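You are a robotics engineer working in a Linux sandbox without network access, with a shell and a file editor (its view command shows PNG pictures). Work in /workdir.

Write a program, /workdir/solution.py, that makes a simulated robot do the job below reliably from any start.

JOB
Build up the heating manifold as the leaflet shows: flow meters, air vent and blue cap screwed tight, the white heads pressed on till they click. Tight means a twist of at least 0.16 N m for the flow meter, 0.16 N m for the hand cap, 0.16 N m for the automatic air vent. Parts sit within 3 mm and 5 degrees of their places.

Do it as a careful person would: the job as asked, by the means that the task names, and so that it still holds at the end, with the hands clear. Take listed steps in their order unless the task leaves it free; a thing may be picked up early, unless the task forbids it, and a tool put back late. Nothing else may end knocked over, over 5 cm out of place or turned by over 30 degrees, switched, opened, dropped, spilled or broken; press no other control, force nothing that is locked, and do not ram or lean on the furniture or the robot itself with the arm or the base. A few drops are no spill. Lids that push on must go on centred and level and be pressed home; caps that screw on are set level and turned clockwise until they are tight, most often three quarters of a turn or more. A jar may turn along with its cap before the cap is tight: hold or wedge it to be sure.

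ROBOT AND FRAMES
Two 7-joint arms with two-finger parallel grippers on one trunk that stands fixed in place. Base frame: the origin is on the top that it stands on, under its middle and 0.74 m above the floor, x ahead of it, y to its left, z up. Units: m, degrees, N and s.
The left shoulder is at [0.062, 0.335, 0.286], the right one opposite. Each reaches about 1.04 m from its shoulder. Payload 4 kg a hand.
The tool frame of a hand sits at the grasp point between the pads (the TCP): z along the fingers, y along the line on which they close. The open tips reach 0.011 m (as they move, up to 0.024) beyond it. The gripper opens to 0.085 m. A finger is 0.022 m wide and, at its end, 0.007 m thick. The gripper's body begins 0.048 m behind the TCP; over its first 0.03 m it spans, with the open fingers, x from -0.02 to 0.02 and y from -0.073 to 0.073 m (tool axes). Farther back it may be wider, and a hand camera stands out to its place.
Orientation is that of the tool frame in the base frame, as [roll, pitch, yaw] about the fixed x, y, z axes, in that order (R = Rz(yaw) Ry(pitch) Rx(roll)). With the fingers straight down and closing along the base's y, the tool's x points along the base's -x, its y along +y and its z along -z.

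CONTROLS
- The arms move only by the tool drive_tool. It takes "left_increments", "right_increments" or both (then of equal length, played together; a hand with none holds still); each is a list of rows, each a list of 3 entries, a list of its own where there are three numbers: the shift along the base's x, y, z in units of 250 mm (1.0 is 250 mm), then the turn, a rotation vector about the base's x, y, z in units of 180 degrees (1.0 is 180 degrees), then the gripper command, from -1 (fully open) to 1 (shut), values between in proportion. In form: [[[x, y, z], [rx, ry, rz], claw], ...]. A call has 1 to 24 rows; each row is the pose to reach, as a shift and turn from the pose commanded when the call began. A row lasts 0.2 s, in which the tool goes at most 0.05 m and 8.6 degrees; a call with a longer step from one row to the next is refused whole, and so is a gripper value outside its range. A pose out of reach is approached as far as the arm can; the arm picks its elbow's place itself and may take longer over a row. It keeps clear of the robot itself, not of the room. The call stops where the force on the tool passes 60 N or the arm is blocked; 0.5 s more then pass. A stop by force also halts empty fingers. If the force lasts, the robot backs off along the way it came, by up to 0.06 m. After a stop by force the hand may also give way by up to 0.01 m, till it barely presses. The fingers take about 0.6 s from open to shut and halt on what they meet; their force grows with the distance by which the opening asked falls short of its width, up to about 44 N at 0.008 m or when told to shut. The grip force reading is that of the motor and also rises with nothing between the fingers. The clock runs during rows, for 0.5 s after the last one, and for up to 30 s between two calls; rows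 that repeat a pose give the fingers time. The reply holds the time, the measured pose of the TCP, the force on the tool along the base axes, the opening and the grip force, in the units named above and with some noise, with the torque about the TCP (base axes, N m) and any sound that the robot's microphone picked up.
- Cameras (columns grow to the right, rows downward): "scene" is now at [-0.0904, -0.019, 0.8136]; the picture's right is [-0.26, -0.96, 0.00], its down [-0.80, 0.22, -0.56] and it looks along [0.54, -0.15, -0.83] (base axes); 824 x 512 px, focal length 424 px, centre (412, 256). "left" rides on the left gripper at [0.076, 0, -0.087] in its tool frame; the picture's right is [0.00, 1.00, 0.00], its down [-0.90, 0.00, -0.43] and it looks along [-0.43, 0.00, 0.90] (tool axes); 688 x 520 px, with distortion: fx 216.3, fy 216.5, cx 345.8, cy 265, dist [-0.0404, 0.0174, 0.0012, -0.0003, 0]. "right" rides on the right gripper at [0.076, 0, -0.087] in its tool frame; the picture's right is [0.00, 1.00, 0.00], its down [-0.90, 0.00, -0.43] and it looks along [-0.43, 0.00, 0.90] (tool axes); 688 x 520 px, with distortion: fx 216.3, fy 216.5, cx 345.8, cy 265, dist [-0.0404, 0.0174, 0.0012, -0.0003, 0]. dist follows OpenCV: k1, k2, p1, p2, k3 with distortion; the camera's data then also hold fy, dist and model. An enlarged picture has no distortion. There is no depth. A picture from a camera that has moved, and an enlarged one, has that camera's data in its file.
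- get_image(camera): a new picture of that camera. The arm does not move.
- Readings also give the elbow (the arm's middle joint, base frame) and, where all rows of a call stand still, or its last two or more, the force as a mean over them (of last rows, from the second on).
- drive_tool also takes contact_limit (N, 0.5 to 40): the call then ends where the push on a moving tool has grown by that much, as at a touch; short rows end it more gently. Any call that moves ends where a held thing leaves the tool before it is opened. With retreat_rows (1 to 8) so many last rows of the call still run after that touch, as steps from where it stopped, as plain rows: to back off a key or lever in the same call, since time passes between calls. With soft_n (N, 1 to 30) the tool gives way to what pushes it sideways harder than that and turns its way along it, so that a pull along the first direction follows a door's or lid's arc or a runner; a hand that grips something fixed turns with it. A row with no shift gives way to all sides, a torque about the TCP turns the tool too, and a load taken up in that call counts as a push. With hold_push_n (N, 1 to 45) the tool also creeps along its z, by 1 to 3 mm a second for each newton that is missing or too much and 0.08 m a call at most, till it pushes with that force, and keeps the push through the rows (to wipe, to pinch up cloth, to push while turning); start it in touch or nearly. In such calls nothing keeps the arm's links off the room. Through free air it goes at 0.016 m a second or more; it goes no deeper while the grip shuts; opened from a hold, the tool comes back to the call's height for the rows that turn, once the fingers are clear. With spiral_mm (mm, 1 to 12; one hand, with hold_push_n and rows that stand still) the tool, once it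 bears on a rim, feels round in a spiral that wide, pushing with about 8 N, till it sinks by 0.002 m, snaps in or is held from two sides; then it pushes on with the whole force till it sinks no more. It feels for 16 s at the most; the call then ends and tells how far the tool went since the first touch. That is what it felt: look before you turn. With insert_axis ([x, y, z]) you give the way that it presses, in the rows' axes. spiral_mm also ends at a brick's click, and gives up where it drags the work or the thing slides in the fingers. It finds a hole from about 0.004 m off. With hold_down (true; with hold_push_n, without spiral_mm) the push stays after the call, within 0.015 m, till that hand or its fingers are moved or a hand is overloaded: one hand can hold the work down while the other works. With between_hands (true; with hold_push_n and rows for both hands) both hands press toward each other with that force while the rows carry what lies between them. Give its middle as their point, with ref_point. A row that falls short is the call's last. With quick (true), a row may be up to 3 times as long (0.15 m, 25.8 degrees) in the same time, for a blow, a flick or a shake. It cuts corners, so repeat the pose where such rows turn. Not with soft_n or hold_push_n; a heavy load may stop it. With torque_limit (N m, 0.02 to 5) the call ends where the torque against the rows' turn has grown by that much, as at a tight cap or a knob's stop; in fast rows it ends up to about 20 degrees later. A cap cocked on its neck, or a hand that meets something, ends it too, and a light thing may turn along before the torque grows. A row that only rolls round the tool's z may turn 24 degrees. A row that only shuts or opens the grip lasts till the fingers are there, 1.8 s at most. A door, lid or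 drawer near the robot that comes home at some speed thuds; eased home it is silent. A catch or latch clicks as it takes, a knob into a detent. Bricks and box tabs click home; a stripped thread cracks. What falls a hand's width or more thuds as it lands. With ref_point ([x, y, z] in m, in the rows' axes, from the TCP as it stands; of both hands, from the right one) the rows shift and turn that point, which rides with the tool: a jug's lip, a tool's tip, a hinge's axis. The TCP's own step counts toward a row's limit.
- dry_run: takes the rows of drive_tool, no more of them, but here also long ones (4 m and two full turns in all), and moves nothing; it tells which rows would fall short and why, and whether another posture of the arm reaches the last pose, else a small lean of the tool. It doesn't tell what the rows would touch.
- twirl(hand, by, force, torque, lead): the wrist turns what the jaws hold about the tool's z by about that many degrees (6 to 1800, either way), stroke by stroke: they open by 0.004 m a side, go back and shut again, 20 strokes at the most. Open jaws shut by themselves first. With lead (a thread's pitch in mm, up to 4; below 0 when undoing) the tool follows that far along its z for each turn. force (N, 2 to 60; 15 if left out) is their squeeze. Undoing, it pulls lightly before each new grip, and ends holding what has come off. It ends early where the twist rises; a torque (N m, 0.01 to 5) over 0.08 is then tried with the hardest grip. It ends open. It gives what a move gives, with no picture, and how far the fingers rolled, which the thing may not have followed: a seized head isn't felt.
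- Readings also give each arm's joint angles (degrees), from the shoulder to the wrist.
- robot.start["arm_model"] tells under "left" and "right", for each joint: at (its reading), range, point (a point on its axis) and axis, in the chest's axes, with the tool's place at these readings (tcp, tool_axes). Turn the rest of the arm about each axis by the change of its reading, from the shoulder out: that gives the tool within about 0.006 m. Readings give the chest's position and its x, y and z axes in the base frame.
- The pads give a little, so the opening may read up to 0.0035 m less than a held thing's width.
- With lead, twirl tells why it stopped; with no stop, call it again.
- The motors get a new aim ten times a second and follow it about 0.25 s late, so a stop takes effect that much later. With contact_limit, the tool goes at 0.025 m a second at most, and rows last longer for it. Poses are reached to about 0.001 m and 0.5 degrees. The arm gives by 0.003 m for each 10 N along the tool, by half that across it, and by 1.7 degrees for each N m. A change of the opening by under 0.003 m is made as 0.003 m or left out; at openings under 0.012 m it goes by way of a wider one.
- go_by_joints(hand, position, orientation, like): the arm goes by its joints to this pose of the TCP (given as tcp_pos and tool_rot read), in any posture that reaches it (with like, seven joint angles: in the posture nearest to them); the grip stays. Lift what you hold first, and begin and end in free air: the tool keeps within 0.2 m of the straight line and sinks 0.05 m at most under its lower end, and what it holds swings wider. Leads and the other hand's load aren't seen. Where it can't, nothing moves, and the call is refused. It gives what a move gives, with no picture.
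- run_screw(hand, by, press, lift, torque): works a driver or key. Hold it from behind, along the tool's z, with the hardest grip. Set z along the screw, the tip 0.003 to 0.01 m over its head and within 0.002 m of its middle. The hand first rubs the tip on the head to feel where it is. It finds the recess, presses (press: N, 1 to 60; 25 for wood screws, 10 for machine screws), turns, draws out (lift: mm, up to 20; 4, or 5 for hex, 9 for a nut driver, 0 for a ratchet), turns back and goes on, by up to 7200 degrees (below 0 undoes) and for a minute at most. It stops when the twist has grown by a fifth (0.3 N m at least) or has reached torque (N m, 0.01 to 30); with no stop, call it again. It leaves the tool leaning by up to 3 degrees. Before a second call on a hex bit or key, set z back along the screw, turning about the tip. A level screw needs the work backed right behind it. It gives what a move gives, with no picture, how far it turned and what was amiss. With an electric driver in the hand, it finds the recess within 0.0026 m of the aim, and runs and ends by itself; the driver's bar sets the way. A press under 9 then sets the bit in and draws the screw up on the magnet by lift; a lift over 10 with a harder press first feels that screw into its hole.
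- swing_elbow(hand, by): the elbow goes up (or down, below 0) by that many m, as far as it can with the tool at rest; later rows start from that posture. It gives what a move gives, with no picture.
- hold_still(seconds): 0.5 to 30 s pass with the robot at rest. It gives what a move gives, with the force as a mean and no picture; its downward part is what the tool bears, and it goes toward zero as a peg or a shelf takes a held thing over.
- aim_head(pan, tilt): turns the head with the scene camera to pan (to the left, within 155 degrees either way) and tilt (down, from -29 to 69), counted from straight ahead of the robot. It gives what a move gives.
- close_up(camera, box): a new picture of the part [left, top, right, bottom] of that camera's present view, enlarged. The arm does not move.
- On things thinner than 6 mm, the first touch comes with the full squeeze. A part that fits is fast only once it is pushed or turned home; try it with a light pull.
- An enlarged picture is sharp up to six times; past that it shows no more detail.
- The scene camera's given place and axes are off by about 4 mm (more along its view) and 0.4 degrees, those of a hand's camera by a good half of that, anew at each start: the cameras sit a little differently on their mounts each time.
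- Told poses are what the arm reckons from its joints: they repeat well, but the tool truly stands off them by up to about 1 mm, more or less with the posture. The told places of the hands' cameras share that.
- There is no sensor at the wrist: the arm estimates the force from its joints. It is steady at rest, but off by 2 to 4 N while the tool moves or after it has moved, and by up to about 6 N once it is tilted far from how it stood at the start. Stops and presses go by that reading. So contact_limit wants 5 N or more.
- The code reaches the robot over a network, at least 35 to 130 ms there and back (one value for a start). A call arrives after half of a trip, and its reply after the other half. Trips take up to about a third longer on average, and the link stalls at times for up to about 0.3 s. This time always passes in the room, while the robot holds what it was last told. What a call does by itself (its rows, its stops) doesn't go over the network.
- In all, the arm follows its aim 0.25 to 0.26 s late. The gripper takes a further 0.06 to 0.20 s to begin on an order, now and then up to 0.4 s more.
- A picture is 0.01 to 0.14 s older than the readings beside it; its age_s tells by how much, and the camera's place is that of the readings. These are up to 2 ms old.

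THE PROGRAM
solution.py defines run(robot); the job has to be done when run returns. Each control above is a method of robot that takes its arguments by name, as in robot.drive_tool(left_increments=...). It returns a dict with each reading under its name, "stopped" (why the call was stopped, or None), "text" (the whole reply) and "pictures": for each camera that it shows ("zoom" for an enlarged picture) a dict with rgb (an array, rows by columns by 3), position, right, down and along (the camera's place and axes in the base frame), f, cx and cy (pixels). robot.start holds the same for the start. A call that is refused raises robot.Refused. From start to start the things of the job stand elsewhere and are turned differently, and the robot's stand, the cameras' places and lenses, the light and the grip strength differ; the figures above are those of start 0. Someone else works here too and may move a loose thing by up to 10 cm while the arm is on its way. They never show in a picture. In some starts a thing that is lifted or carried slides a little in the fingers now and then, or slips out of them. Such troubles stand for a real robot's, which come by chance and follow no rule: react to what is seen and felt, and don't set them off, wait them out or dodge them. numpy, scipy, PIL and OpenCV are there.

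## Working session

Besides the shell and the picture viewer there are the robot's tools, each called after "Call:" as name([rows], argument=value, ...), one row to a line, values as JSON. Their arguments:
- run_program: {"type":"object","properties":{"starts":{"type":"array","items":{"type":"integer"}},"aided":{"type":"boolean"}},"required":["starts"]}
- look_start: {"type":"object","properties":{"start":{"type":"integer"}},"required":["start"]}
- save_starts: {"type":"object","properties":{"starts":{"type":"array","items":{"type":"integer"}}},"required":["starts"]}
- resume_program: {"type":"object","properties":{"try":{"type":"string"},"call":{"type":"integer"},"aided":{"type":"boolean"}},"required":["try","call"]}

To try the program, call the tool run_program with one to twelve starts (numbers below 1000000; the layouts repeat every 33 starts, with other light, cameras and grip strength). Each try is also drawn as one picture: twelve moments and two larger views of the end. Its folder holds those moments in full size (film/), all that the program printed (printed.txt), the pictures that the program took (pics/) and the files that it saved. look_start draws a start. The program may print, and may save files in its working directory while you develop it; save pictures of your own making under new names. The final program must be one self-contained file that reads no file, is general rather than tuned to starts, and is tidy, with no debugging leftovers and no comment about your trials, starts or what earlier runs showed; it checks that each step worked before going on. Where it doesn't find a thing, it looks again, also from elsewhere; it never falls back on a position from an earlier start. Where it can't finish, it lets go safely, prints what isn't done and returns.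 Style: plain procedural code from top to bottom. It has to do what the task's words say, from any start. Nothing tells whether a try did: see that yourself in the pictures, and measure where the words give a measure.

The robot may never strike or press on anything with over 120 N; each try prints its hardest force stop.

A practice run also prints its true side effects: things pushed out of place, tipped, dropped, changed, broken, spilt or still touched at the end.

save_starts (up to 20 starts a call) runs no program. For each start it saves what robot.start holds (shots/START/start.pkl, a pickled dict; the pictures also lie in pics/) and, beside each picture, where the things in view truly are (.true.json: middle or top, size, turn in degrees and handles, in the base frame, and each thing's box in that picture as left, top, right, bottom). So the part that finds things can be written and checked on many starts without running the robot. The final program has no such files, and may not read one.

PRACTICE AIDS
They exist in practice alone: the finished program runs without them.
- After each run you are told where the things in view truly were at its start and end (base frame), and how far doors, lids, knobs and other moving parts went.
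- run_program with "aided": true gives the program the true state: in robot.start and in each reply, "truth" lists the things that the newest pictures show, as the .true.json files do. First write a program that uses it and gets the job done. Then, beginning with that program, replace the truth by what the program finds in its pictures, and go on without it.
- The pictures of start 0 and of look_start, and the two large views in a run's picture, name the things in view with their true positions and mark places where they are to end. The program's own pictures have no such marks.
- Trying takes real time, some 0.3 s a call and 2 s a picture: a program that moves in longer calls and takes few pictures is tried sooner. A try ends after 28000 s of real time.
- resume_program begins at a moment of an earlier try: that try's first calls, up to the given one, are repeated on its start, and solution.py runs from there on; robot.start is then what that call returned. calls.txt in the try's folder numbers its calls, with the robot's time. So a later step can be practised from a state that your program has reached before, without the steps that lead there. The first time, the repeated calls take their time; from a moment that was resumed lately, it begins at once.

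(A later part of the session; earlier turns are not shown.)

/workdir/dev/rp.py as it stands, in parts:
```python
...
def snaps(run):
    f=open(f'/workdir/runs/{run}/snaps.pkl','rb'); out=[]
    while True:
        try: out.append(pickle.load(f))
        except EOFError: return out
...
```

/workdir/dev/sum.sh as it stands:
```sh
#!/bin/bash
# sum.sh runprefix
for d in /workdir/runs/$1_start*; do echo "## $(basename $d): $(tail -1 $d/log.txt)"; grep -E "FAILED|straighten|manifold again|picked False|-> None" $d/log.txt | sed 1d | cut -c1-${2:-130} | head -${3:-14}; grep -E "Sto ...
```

Call:
run_program(starts=[24,25,26,27], aided=true)

```text
start 24: the program ran to its end; ended at 2093 s after 828 calls; force stops 0; side effects: none; picture: runs/049_start24/film.png
truly, at the start (base frame, m): heating manifold middle [0.447, -0.128, 0.053], turned -2.0 degrees; seat bush middle [0.639, -0.06, 0.009], turned 106.0 degrees; lock ring middle [0.446, -0.269, 0.006], turned 174.0 degrees; valve insert middle [0.557, -0.337, 0.011], turned -178.0 degrees; seat bush middle [0.382, -0.275, 0.009], turned -176.0 degrees; lock ring middle [0.505, -0.339, 0.006], turned -19.0 degrees; valve insert middle [0.539, -0.253, 0.011], turned 160.0 degrees; seat bush middle [0.257, -0.223, 0.009], turned -12.0 degrees; lock ring middle [0.291, -0.302, 0.006], turned 139.0 degrees; valve insert middle [0.388, -0.319, 0.011], turned 118.0 degrees; dial thermometer middle [0.766, -0.274, 0.016], turned -130.0 degrees; flow meter middle [0.204, -0.343, 0.013], turned -152.0 degrees; flow meter middle [0.436, -0.369, 0.013], turned 169.0 degrees; flow meter middle [0.265, -0.103, 0.013], turned -78.0 degrees; actuator head middle [0.616, -0.259, 0.019], turned 91.0 degrees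; actuator head middle [0.706, -0.094, 0.019], turned 41.0 degrees
truly, at the end (base frame, m): heating manifold middle [0.447, -0.128, 0.053], turned -2.0 degrees; seat bush middle [0.443, -0.087, 0.098], turned 113.0 degrees; lock ring middle [0.384, -0.085, 0.123], turned -91.0 degrees; valve insert middle [0.382, -0.166, 0.073], turned -167.0 degrees; seat bush middle [0.385, -0.085, 0.098], turned 89.0 degrees; lock ring middle [0.442, -0.088, 0.123], turned -26.0 degrees; valve insert middle [0.497, -0.17, 0.073], turned 137.0 degrees; seat bush middle [0.501, -0.089, 0.098], turned -2.0 degrees; lock ring middle [0.5, -0.089, 0.123], turned 160.0 degrees; valve insert middle [0.439, -0.167, 0.073], turned 122.0 degrees; dial thermometer middle [0.556, -0.171, 0.078], turned 178.0 degrees; flow meter middle [0.442, -0.087, 0.126], turned -82.0 degrees; flow meter middle [0.384, -0.086, 0.126], turned -68.0 degrees; flow meter middle [0.5, -0.089, 0.126], turned -47.0 degrees; actuator head middle [0.498, -0.169, 0.097], turned 73.0 degrees; actuator head middle [0.382, -0.166, 0.097], turned -80.0 degrees
flow meter on red port 3: no free way
flow meter on red port 3: no free way
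flow meter on red port 3: no free way
flow meter on red port 3: no free way
flow meter on red port 3: no free way

start 25: the program ran to its end; ended at 1988 s after 779 calls; force stops 0; side effects: none; picture: runs/049_start25/film.png
truly, at the start (base frame, m): heating manifold middle [0.524, -0.12, 0.053], turned 0.0 degrees; seat bush middle [0.477, -0.3, 0.009], turned 78.0 degrees; lock ring middle [0.498, -0.362, 0.006], turned 123.0 degrees; valve insert middle [0.4, -0.229, 0.011], turned 119.0 degrees; seat bush middle [0.397, -0.294, 0.009], turned 172.0 degrees; lock ring middle [0.469, -0.258, 0.006], turned 18.0 degrees; valve insert middle [0.691, -0.314, 0.011], turned -42.0 degrees; seat bush middle [0.715, -0.161, 0.009], turned -44.0 degrees; lock ring middle [0.279, -0.212, 0.006], turned 141.0 degrees; valve insert middle [0.612, -0.376, 0.011], turned 174.0 degrees; dial thermometer middle [0.765, -0.328, 0.016], turned 113.0 degrees; flow meter middle [0.341, -0.277, 0.013], turned 15.0 degrees; flow meter middle [0.575, -0.257, 0.013], turned -11.0 degrees; flow meter middle [0.304, -0.362, 0.013], turned -165.0 degrees; actuator head middle [0.323, -0.108, 0.019], turned -76.0 degrees; actuator head middle [0.705, -0.225, 0.019], turned 24.0 degrees
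truly, at the end (base frame, m): heating manifold middle [0.524, -0.12, 0.053], turned 0.0 degrees; seat bush middle [0.518, -0.08, 0.098], turned 61.0 degrees; lock ring middle [0.46, -0.079, 0.123], turned 129.0 degrees; valve insert middle [0.517, -0.16, 0.073], turned 85.0 degrees; seat bush middle [0.46, -0.08, 0.098], turned 179.0 degrees; lock ring middle [0.517, -0.08, 0.123], turned 2.0 degrees; valve insert middle [0.576, -0.159, 0.073], turned 136.0 degrees; seat bush middle [0.576, -0.079, 0.098], turned 89.0 degrees; lock ring middle [0.575, -0.079, 0.123], turned 114.0 degrees; valve insert middle [0.46, -0.16, 0.073], turned 178.0 degrees; dial thermometer middle [0.516, -0.272, 0.016], turned 77.0 degrees; flow meter middle [0.518, -0.08, 0.126], turned -69.0 degrees; flow meter middle [0.46, -0.08, 0.126], turned 146.0 degrees; flow meter middle [0.576, -0.08, 0.126], turned -37.0 degrees; actuator head middle [0.323, -0.108, 0.019], turned -76.0 degrees; actuator head middle [0.705, -0.225, 0.019], turned 24.0 degrees
hand cap on blue port 2: the hand cap does not go on
hand cap on blue port 2: the hand cap does not go on
hand cap on blue port 2: the hand cap does not go on
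hand cap on blue port 2: the hand cap does not go on
hand cap on blue port 2: the hand cap does not go on
hand cap on blue port 2: the hand cap does not go on
hand cap on blue port 2: the hand cap does not go on
hand cap on blue port 2: the hand cap does not go on
hand cap on blue port 2: the hand cap does not go on
hand cap on blue port 2: the hand cap does not go on
Stopped: it did not work in several tries
Not done: hand cap on blue port 2
Not done: actuator head on blue port 1
Not done: actuator head on blue port 3
Not done: thermometer on blue port 4

start 26: the program ran to its end; ended at 2034 s after 836 calls; force stops 0; side effects: none; picture: runs/049_start26/film.png
truly, at the start (base frame, m): heating manifold middle [0.524, -0.12, 0.053], turned 0.0 degrees; seat bush middle [0.397, -0.264, 0.009], turned 129.0 degrees; lock ring middle [0.233, -0.121, 0.006], turned 60.0 degrees; valve insert middle [0.624, -0.359, 0.011], turned -4.0 degrees; seat bush middle [0.401, -0.35, 0.009], turned 147.0 degrees; lock ring middle [0.52, -0.253, 0.006], turned 176.0 degrees; valve insert middle [0.523, -0.341, 0.011], turned 129.0 degrees; seat bush middle [0.557, -0.295, 0.009], turned 76.0 degrees; lock ring middle [0.47, -0.248, 0.006], turned -44.0 degrees; valve insert middle [0.56, -0.334, 0.011], turned 21.0 degrees; dial thermometer middle [0.72, -0.203, 0.016], turned -144.0 degrees; flow meter middle [0.24, -0.28, 0.013], turned 179.0 degrees; flow meter middle [0.324, -0.194, 0.013], turned 2.0 degrees; flow meter middle [0.339, -0.366, 0.013], turned 110.0 degrees; actuator head middle [0.599, -0.241, 0.019], turned 12.0 degrees; actuator head middle [0.697, -0.105, 0.019], turned -169.0 degrees
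truly, at the end (base frame, m): heating manifold middle [0.524, -0.119, 0.053], turned 0.0 degrees; seat bush middle [0.46, -0.079, 0.098], turned 133.0 degrees; lock ring middle [0.575, -0.08, 0.123], turned 55.0 degrees; valve insert middle [0.518, -0.159, 0.073], turned 13.0 degrees; seat bush middle [0.518, -0.079, 0.098], turned 149.0 degrees; lock ring middle [0.517, -0.08, 0.123], turned -180.0 degrees; valve insert middle [0.46, -0.16, 0.073], turned 125.0 degrees; seat bush middle [0.576, -0.079, 0.098], turned -72.0 degrees; lock ring middle [0.46, -0.079, 0.123], turned -47.0 degrees; valve insert middle [0.576, -0.159, 0.073], turned -136.0 degrees; dial thermometer middle [0.634, -0.159, 0.078], turned -130.0 degrees; flow meter middle [0.576, -0.079, 0.126], turned -53.0 degrees; flow meter middle [0.46, -0.079, 0.126], turned 78.0 degrees; flow meter middle [0.518, -0.079, 0.126], turned -37.0 degrees; actuator head middle [0.46, -0.159, 0.097], turned -63.0 degrees; actuator head middle [0.576, -0.159, 0.097], turned -99.0 degrees

start 27: the program ran to its end; ended at 2043 s after 814 calls; force stops 0; side effects: none; picture: runs/049_start27/film.png
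truly, at the start (base frame, m): heating manifold middle [0.52, -0.235, 0.053], turned 2.0 degrees; seat bush middle [0.75, -0.454, 0.009], turned 136.0 degrees; lock ring middle [0.339, -0.43, 0.006], turned -170.0 degrees; valve insert middle [0.53, -0.349, 0.011], turned -17.0 degrees; seat bush middle [0.703, -0.428, 0.009], turned -9.0 degrees; lock ring middle [0.454, -0.381, 0.006], turned -2.0 degrees; valve insert middle [0.553, -0.435, 0.011], turned -156.0 degrees; seat bush middle [0.322, -0.203, 0.009], turned 168.0 degrees; lock ring middle [0.345, -0.27, 0.006], turned 33.0 degrees; valve insert middle [0.649, -0.371, 0.011], turned 66.0 degrees; dial thermometer middle [0.792, -0.164, 0.016], turned -179.0 degrees; flow meter middle [0.235, -0.38, 0.013], turned 145.0 degrees; flow meter middle [0.259, -0.277, 0.013], turned 161.0 degrees; flow meter middle [0.355, -0.364, 0.013], turned -29.0 degrees; actuator head middle [0.494, -0.45, 0.019], turned 33.0 degrees; actuator head middle [0.786, -0.293, 0.019], turned -169.0 degrees
truly, at the end (base frame, m): heating manifold middle [0.52, -0.236, 0.053], turned 2.0 degrees; seat bush middle [0.571, -0.194, 0.098], turned 141.0 degrees; lock ring middle [0.512, -0.197, 0.123], turned -161.0 degrees; valve insert middle [0.574, -0.274, 0.073], turned -12.0 degrees; seat bush middle [0.455, -0.199, 0.098], turned -142.0 degrees; lock ring middle [0.571, -0.194, 0.123], turned 127.0 degrees; valve insert middle [0.458, -0.279, 0.073], turned -151.0 degrees; seat bush middle [0.513, -0.196, 0.098], turned 168.0 degrees; lock ring middle [0.455, -0.199, 0.123], turned 38.0 degrees; valve insert middle [0.516, -0.276, 0.073], turned 64.0 degrees; dial thermometer middle [0.677, -0.411, 0.016], turned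 -163.0 degrees; flow meter middle [0.513, -0.196, 0.126], turned -89.0 degrees; flow meter middle [0.57, -0.194, 0.126], turned -137.0 degrees; flow meter middle [0.455, -0.199, 0.126], turned -88.0 degrees; actuator head middle [0.494, -0.45, 0.019], turned 33.0 degrees; actuator head middle [0.786, -0.293, 0.019], turned -169.0 degrees
hand cap on blue port 2: the hand cap does not go on
hand cap on blue port 2: the hand cap does not go on
hand cap on blue port 2: the hand cap does not go on
hand cap on blue port 2: the hand cap does not go on
hand cap on blue port 2: the hand cap does not go on
hand cap on blue port 2: the hand cap does not go on
hand cap on blue port 2: the hand cap does not go on
hand cap on blue port 2: the hand cap does not go on
hand cap on blue port 2: the hand cap does not go on
hand cap on blue port 2: the hand cap does not go on
Stopped: it did not work in several tries
Not done: hand cap on blue port 2
Not done: actuator head on blue port 1
Not done: actuator head on blue port 3
Not done: thermometer on blue port 4
```

```bash
cd /workdir; dev/sum.sh 049 130 12; grep -h DROPPED runs/049*/log.txt | cut -c1-260
```

```text
## 049_start24: 2093.3 end 17 cpu 233
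 291.8 FAILED the flow meter slipped out call 125 pic 36
 910.8 FAILED no free way call 339 pic 77
 910.8 FAILED no free way call 339 pic 77
 910.8 FAILED no free way call 339 pic 77
 910.8 FAILED no free way call 339 pic 77
 910.8 FAILED no free way call 339 pic 77
2089.1 straighten [27.3, 29.1, 10.8, 94.9, -6.3, 56.6, 5.7]
## 049_start25: 1988.3 end 13 cpu 163
1501.4 FAILED the hand cap does not go on call 585 pic 116
1556.7 FAILED the hand cap does not go on call 606 pic 118
1608.7 FAILED the hand cap does not go on call 627 pic 120
1657.7 FAILED the hand cap does not go on call 647 pic 122
1711.3 FAILED the hand cap does not go on call 668 pic 124
1760.4 FAILED the hand cap does not go on call 688 pic 126
1807.9 FAILED the hand cap does not go on call 708 pic 128
1862.0 FAILED the hand cap does not go on call 729 pic 130
1909.6 FAILED the hand cap does not go on call 749 pic 132
1961.9 FAILED the hand cap does not go on call 770 pic 134
1961.9 FAILED it did not work in several tries call 770 pic 134
1979.8 straighten [24.8, 46.4, 32.4, 84.2, -27.3, 56.9, -85.7]
Stopped: it did not work in several tries
## 049_start26: 2033.5 end 17 cpu 190
1799.2 straighten [69.5, 49.2, 83.4, 102.6, -50.8, 76.8, 36.1]
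2030.2 straighten [19.4, 38.4, 2.2, 77.2, -1.5, 64.4, 2.7]
## 049_start27: 2042.5 end 13 cpu 156
1569.7 FAILED the hand cap does not go on call 619 pic 122
1623.2 FAILED the hand cap does not go on call 640 pic 124
1674.6 FAILED the hand cap does not go on call 662 pic 126
1721.3 FAILED the hand cap does not go on call 682 pic 128
1774.5 FAILED the hand cap does not go on call 703 pic 130
1823.4 FAILED the hand cap does not go on call 723 pic 132
1868.8 FAILED the hand cap does not go on call 743 pic 134
1920.7 FAILED the hand cap does not go on call 764 pic 136
1967.7 FAILED the hand cap does not go on call 784 pic 138
2019.6 FAILED the hand cap does not go on call 805 pic 140
2019.6 FAILED it did not work in several tries call 805 pic 140
2036.2 straighten [14.6, 44.5, 34.9, 91.2, -29.9, 53.5, -69.2]
Stopped: it did not work in several tries
 121.0 DROPPED seat bush ['bush@[-184.  221.] t0 truth-est [-0.3 -0.4  0.5] tilt 0/0', 'bush@[-160.  329.] t0 truth-est [-0.1 -0.2  0.5] tilt 0/0', 'bush@[-543.  166.] t0 truth-est [ 0.1 -0.4  0.5] tilt 0/0']
 144.3 DROPPED valve insert ['insert@[-289.   78.] t90 truth-est [-0.8 -0.9  0. ] tilt 90/90', 'insert@[-242.   52.] t0 truth-est [-0.7 -0.1  0. ] tilt 0/0', 'insert@[-412.   70.] t0 truth-est [ 0.2 -0.3  0. ] tilt 0/0']
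 170.3 DROPPED lock ring ['ring@[-335.   77.] t0 truth-est [-1.  -0.5  0. ] tilt 0/0', 'ring@[-508.   88.] t0 truth-est [-0.3 -1.1  0. ] tilt 0/0', 'ring@[-293.   50.] t0 truth-est [-1.1 -0.5  0. ] tilt 0/0']
 197.1 DROPPED hand cap ['cap@[-323.  150.] t0 -']
 247.3 DROPPED thermometer ['thermometer@[-208.  165.] t50 truth-est [-4.8 -3.2  2.9] tilt 180/50']
 107.4 DROPPED seat bush ['bush@[-394.   82.] t0 truth-est [-0.3 -0.2  0.5] tilt 0/0', 'bush@[-451.   95.] t0 truth-est [-0.6 -0.6  0.5] tilt 0/0', 'bush@[-373.   93.] t90 truth-est [-0.  -0.1  0. ] tilt 90/90']
 128.5 DROPPED valve insert ['insert@[-339.   87.] t90 truth-est [ 0.2 -0.5  0. ] tilt 90/90', 'insert@[-238.   13.] t0 truth-est [ 0.5 -0.3  0. ] tilt 0/0', 'insert@[-450.  160.] t0 truth-est [ 0.7 -0.1  0. ] tilt 0/0']
 151.0 DROPPED lock ring ['ring@[-354.  195.] t0 truth-est [ 0.6 -1.   1. ] tilt 180/0', 'ring@[-351.   27.] t0 truth-est [-0.2 -0.2  0. ] tilt 0/0', 'ring@[-571.  177.] t0 truth-est [ 0.6 -0.1  0. ] tilt 0/0']
 175.1 DROPPED hand cap ['cap@[-209.   67.] t0 -']
 199.9 DROPPED thermometer ['thermometer@[-331.  124.] t50 truth-est [-1.6 -6.9  2.9] tilt 180/50']
 283.7 DROPPED flow meter ['meter@[-240.  148.] t0 truth-est [ 0.  -0.4  0. ] tilt 0/0', 'meter@[-545.   27.] t101 truth-est [-0.3  0.1 -0. ] tilt 101/101', 'meter@[-508.  112.] t101 truth-est [ 0.  -0.2 -0. ] tilt 101/101']
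 110.4 DROPPED seat bush ['bush@[-238.  103.] t90 truth-est [0.1 0.4 0. ] tilt 90/90', 'bush@[-448.   39.] t0 truth-est [ 0.3 -0.5  0.5] tilt 0/0', 'bush@[-452.  125.] t0 truth-est [ 0.7 -0.4  0.5] tilt 0/0']
 133.5 DROPPED valve insert ['insert@[-225.   30.] t0 truth-est [0.5 0.4 0. ] tilt 0/0', 'insert@[-173.   86.] t90 truth-est [0.8 0.6 0. ] tilt 90/90', 'insert@[-326.   48.] t0 truth-est [ 0.3 -0.1  0. ] tilt 0/0']
 154.9 DROPPED lock ring ['ring@[-368.   89.] t0 truth-est [0.1 0.1 0. ] tilt 0/0', 'ring@[-379.  141.] t0 truth-est [ 0.6 -0.3  0. ] tilt 0/0', 'ring@[-616.  268.] t0 truth-est [ 0.4 -0.2  0. ] tilt 0/0']
 204.7 DROPPED hand cap ['cap@[-341.  165.] t0 -']
 225.4 DROPPED thermometer ['thermometer@[-311.  137.] t50 truth-est [ 1.2  0.9 -0.1] tilt 49/50']
 316.1 DROPPED flow meter ['meter@[-610.  110.] t101 truth-est [ 0.8 -0.8 -0. ] tilt 101/101', 'meter@[-481.  209.] t101 truth-est [ 1.4 -0.7 -0. ] tilt 101/101', 'meter@[-510.   23.] t101 truth-est [ 0.7 -0.5 -0. ] tilt 101/101']
 106.9 DROPPED seat bush ['bush@[-99.  35.] t0 truth-est [-0.5  0.3  0.5] tilt 0/0', 'bush@[-325.   97.] t0 truth-est [-1.2  0.5  0.5] tilt 0/0', 'bush@[-528.  286.] t0 truth-est [0.  1.2 0.5] tilt 0/0']
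 126.7 DROPPED valve insert ['insert@[-200.  117.] t0 truth-est [-0.3  1.3  0. ] tilt 0/0', 'insert@[-297.   54.] t0 truth-est [-0.2  0.9  0. ] tilt 0/0', 'insert@[-234.  155.] t90 truth-est [-0.3  0.1  0. ] tilt 90/90']
 148.7 DROPPED lock ring ['ring@[-438.  152.] t0 truth-est [-0.6  0.7  0. ] tilt 180/0', 'ring@[-509.   59.] t0 truth-est [-1.6  1.1  0. ] tilt 0/0', 'ring@[-504.  218.] t0 truth-est [-0.7  2.1  0. ] tilt 0/0']
 178.2 DROPPED hand cap ['cap@[-444.  130.] t90 -']
 225.5 DROPPED thermometer ['thermometer@[-173.   83.] t50 truth-est [ 0.5 -4.7  2.9] tilt 180/50']
 279.9 DROPPED flow meter ['meter@[-614.  109.] t101 truth-est [-0.5  1.7 -0. ] tilt 101/101', 'meter@[-341.  132.] t101 truth-est [-0.7  1.1 -0. ] tilt 101/101', 'meter@[-589.  211.] t101 truth-est [-1.6  2.2 -0. ] tilt 101/101']
```

```bash
cd /workdir; for s in 24 25 26 27; do echo "# $s"; grep -E "look (cap|thermo)" runs/049_start$s/log.txt | cut -c1-140; done; grep -B8 -A10 -m1 "no free way" runs/049_start24/log.txt | cut -c1-170; python3 - <<'E'
exec(open('dev/rp.py').read())
for r in (24,25,26,27):
    sn=snaps('049_start%d'%r); print(r,[(t['name'][-4:],t['tilt']) for t in sn[-1]['S']['truth']])
E
```

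```text
# 24
 176.6 look cap@[-96. 209.] t0 -> cap@[-95. 209.] t0 m0.83 - pic 25
 202.7 look thermometer@[-34. 115.] t0 -> thermometer@[-34. 115.] t0 m0.86 truth-est [ 0.2 -0.4  0.5] tilt 0/0 pic 28
 229.4 look thermometer@[-158.   45.] t0 -> thermometer@[-159.   46.] t0 m0.78 truth-est [ 0.4 -0.3  0.5] tilt 0/0 pic 30
1633.1 look cap@[-323.  150.] t0 -> cap@[-323.  150.] t0 m0.82 - pic 129
1963.1 look thermometer@[-212.  161.] t180 -> thermometer@[-212.  162.] t180 m0.77 truth-est [-0.7 -0.3  0.5] tilt 180/180 pic 150
1993.6 look thermometer@[-173.  135.] t90 -> thermometer@[-174.  136.] t90 m0.58 truth-est [-0.6 -0.4  0. ] tilt 90/90 pic 152
2020.6 look thermometer@[-173.  135.] t0 -> thermometer@[-173.  136.] t0 m0.78 truth-est [-0.1 -1.   0.5] tilt 0/0 pic 154
# 25
 156.2 look cap@[-211.  110.] t0 -> cap@[-211.  110.] t0 m0.82 - pic 24
 179.7 look thermometer@[-85.  61.] t0 -> thermometer@[-84.  60.] t0 m0.83 truth-est [ 0.2 -0.2  0.5] tilt 0/0 pic 27
1446.8 look cap@[-209.   68.] t0 -> cap@[-209.   68.] t0 m0.90 - pic 114
# 26
 159.8 look cap@[-61. 293.] t0 -> cap@[-60. 293.] t0 m0.77 - pic 24
 183.9 look cap@[-293.   90.] t0 -> cap@[-294.   89.] t0 m0.80 - pic 26
 208.9 look thermometer@[-129.  185.] t0 -> thermometer@[-129.  185.] t0 m0.83 truth-est [0.1 0.8 0.5] tilt 0/0 pic 29
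1589.9 look cap@[-343.  164.] t0 -> cap@[-342.  165.] t0 m0.80 - pic 124
1935.8 look thermometer@[-310.  137.] t50 -> thermometer@[-311.  137.] t50 m0.56 truth-est [ 1.3  0.8 -0.1] tilt 49/50 pic 145
1962.8 look thermometer@[-308.  120.] t0 -> thermometer@[-308.  122.] t0 m0.79 truth-est [0.8 0.2 0.5] tilt 0/0 pic 147
# 27
 155.5 look cap@[-134.  106.] t0 -> cap@[-134.  106.] t0 m0.81 - pic 24
 183.2 look thermometer@[-58. 325.] t0 -> thermometer@[-57. 326.] t0 m0.81 truth-est [-0.3 -0.5  0.5] tilt 0/0 pic 27
 207.7 look thermometer@[-218.   45.] t0 -> thermometer@[-218.   44.] t0 m0.85 truth-est [0.1 0.2 0.5] tilt 0/0 pic 29
1461.1 look cap@[-439.  107.] t90 -> cap@[-439.  107.] t90 m0.88 - pic 116
1492.0 look cap@[-293.  105.] t90 -> cap@[-295.  106.] t90 m0.88 - pic 118
1518.1 look cap@[-263.   60.] t0 -> cap@[-263.   58.] t0 m0.90 - pic 120
 890.0    #329 drive contact=7 [442.5 -88.  177.4] F [-0.7, 0.9, 2.3] w 0.0 touch 
 894.0 felt ('flow meter', 'red', 2) [0.5 0.5]
 894.0 == ('flow meter', 'red', 3) call 330
 895.3 port red 3 origin [ 441.1 -127.     0. ] truth-est [-0.1 -0.9  0. ]
 898.6 look meter@[-534.  286.] t101 -> meter@[-534.  286.] t101 m0.78 truth-est [-0.5 -0.5 -0. ] tilt 101/101 pic 76
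 898.6 grip then 101 w 30 cost 9.0 margin 9.9 gap 7 lean 12 call 334
 904.9    #337 drive contact=12 [259.5 -86.   29.3] F [-0.7, 0.0, 0.8] w 0.0435  
 910.8 picked True w 0.0295
 910.8 FAILED no free way call 339 pic 77
 910.8 FAILED no free way call 339 pic 77
 910.8 FAILED no free way call 339 pic 77
 910.8 FAILED no free way call 339 pic 77
 910.8 FAILED no free way call 339 pic 77
 933.6 port red 3 origin [ 441.2 -127.     0. ] truth-est [-0.2 -0.9  0. ]
 960.1 survey 11 of 11 pic 86 ring@[-508.   88.] t0; ring@[-335.   77.] t0; head@[-94. 295.] t90; head@[-121.  129.] t90; ring@[-294.   50.] t0; insert@[-289.   78.] t90;
 991.1    #363 drive contact=6 [ 407.8 -253.    31.5] F [0.4, 0.7, 0.4] w 0.0295 touch 
 998.9 set meter@[-383.  120.] t101
1000.3 look meter@[-383.  120.] t101 -> meter@[-383.  120.] t101 m0.80 truth-est [-0.5 -0.8 -0. ] tilt 101/101 pic 87
1000.3 grip then 0 w 30 cost 6.6 margin 11.4 gap 7 lean 41 call 367
24 [('fold', 0), ('bush', 0), ('ring', 0), ('sert', 0), ('bush', 0), ('ring', 0), ('sert', 0), ('bush', 0), ('ring', 0), ('sert', 0), ('eter', 0), ('eter', 0), ('eter', 0), ('eter', 0), ('head', 0), ('head', 0)]
25 [('fold', 0), ('bush', 0), ('ring', 0), ('sert', 0), ('bush', 0), ('ring', 180), ('sert', 0), ('bush', 180), ('ring', 0), ('sert', 0), ('eter', 180), ('eter', 0), ('eter', 0), ('eter', 0), ('head', 90), ('head', 90)]
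26 [('fold', 0), ('bush', 0), ('ring', 0), ('sert', 0), ('bush', 0), ('ring', 0), ('sert', 0), ('bush', 0), ('ring', 0), ('sert', 0), ('eter', 0), ('eter', 0), ('eter', 0), ('eter', 0), ('head', 0), ('head', 2)]
27 [('fold', 0), ('bush', 0), ('ring', 0), ('sert', 0), ('bush', 0), ('ring', 180), ('sert', 0), ('bush', 0), ('ring', 0), ('sert', 0), ('eter', 180), ('eter', 0), ('eter', 0), ('eter', 0), ('head', 90), ('head', 90)]
```

```bash
cd /workdir && ls && wc -l src/*
```

```text
dev
pics
runs
shots
solution.py
src
src_031
src_034
src_042
start0
states
  329 src/m1_model.py
  180 src/m2_motion.py
  247 src/m3_plan.py
   58 src/m4_see.py
  336 src/m5_parts.py
  169 src/m6_find.py
  516 src/m7_job.py
 1835 total
```

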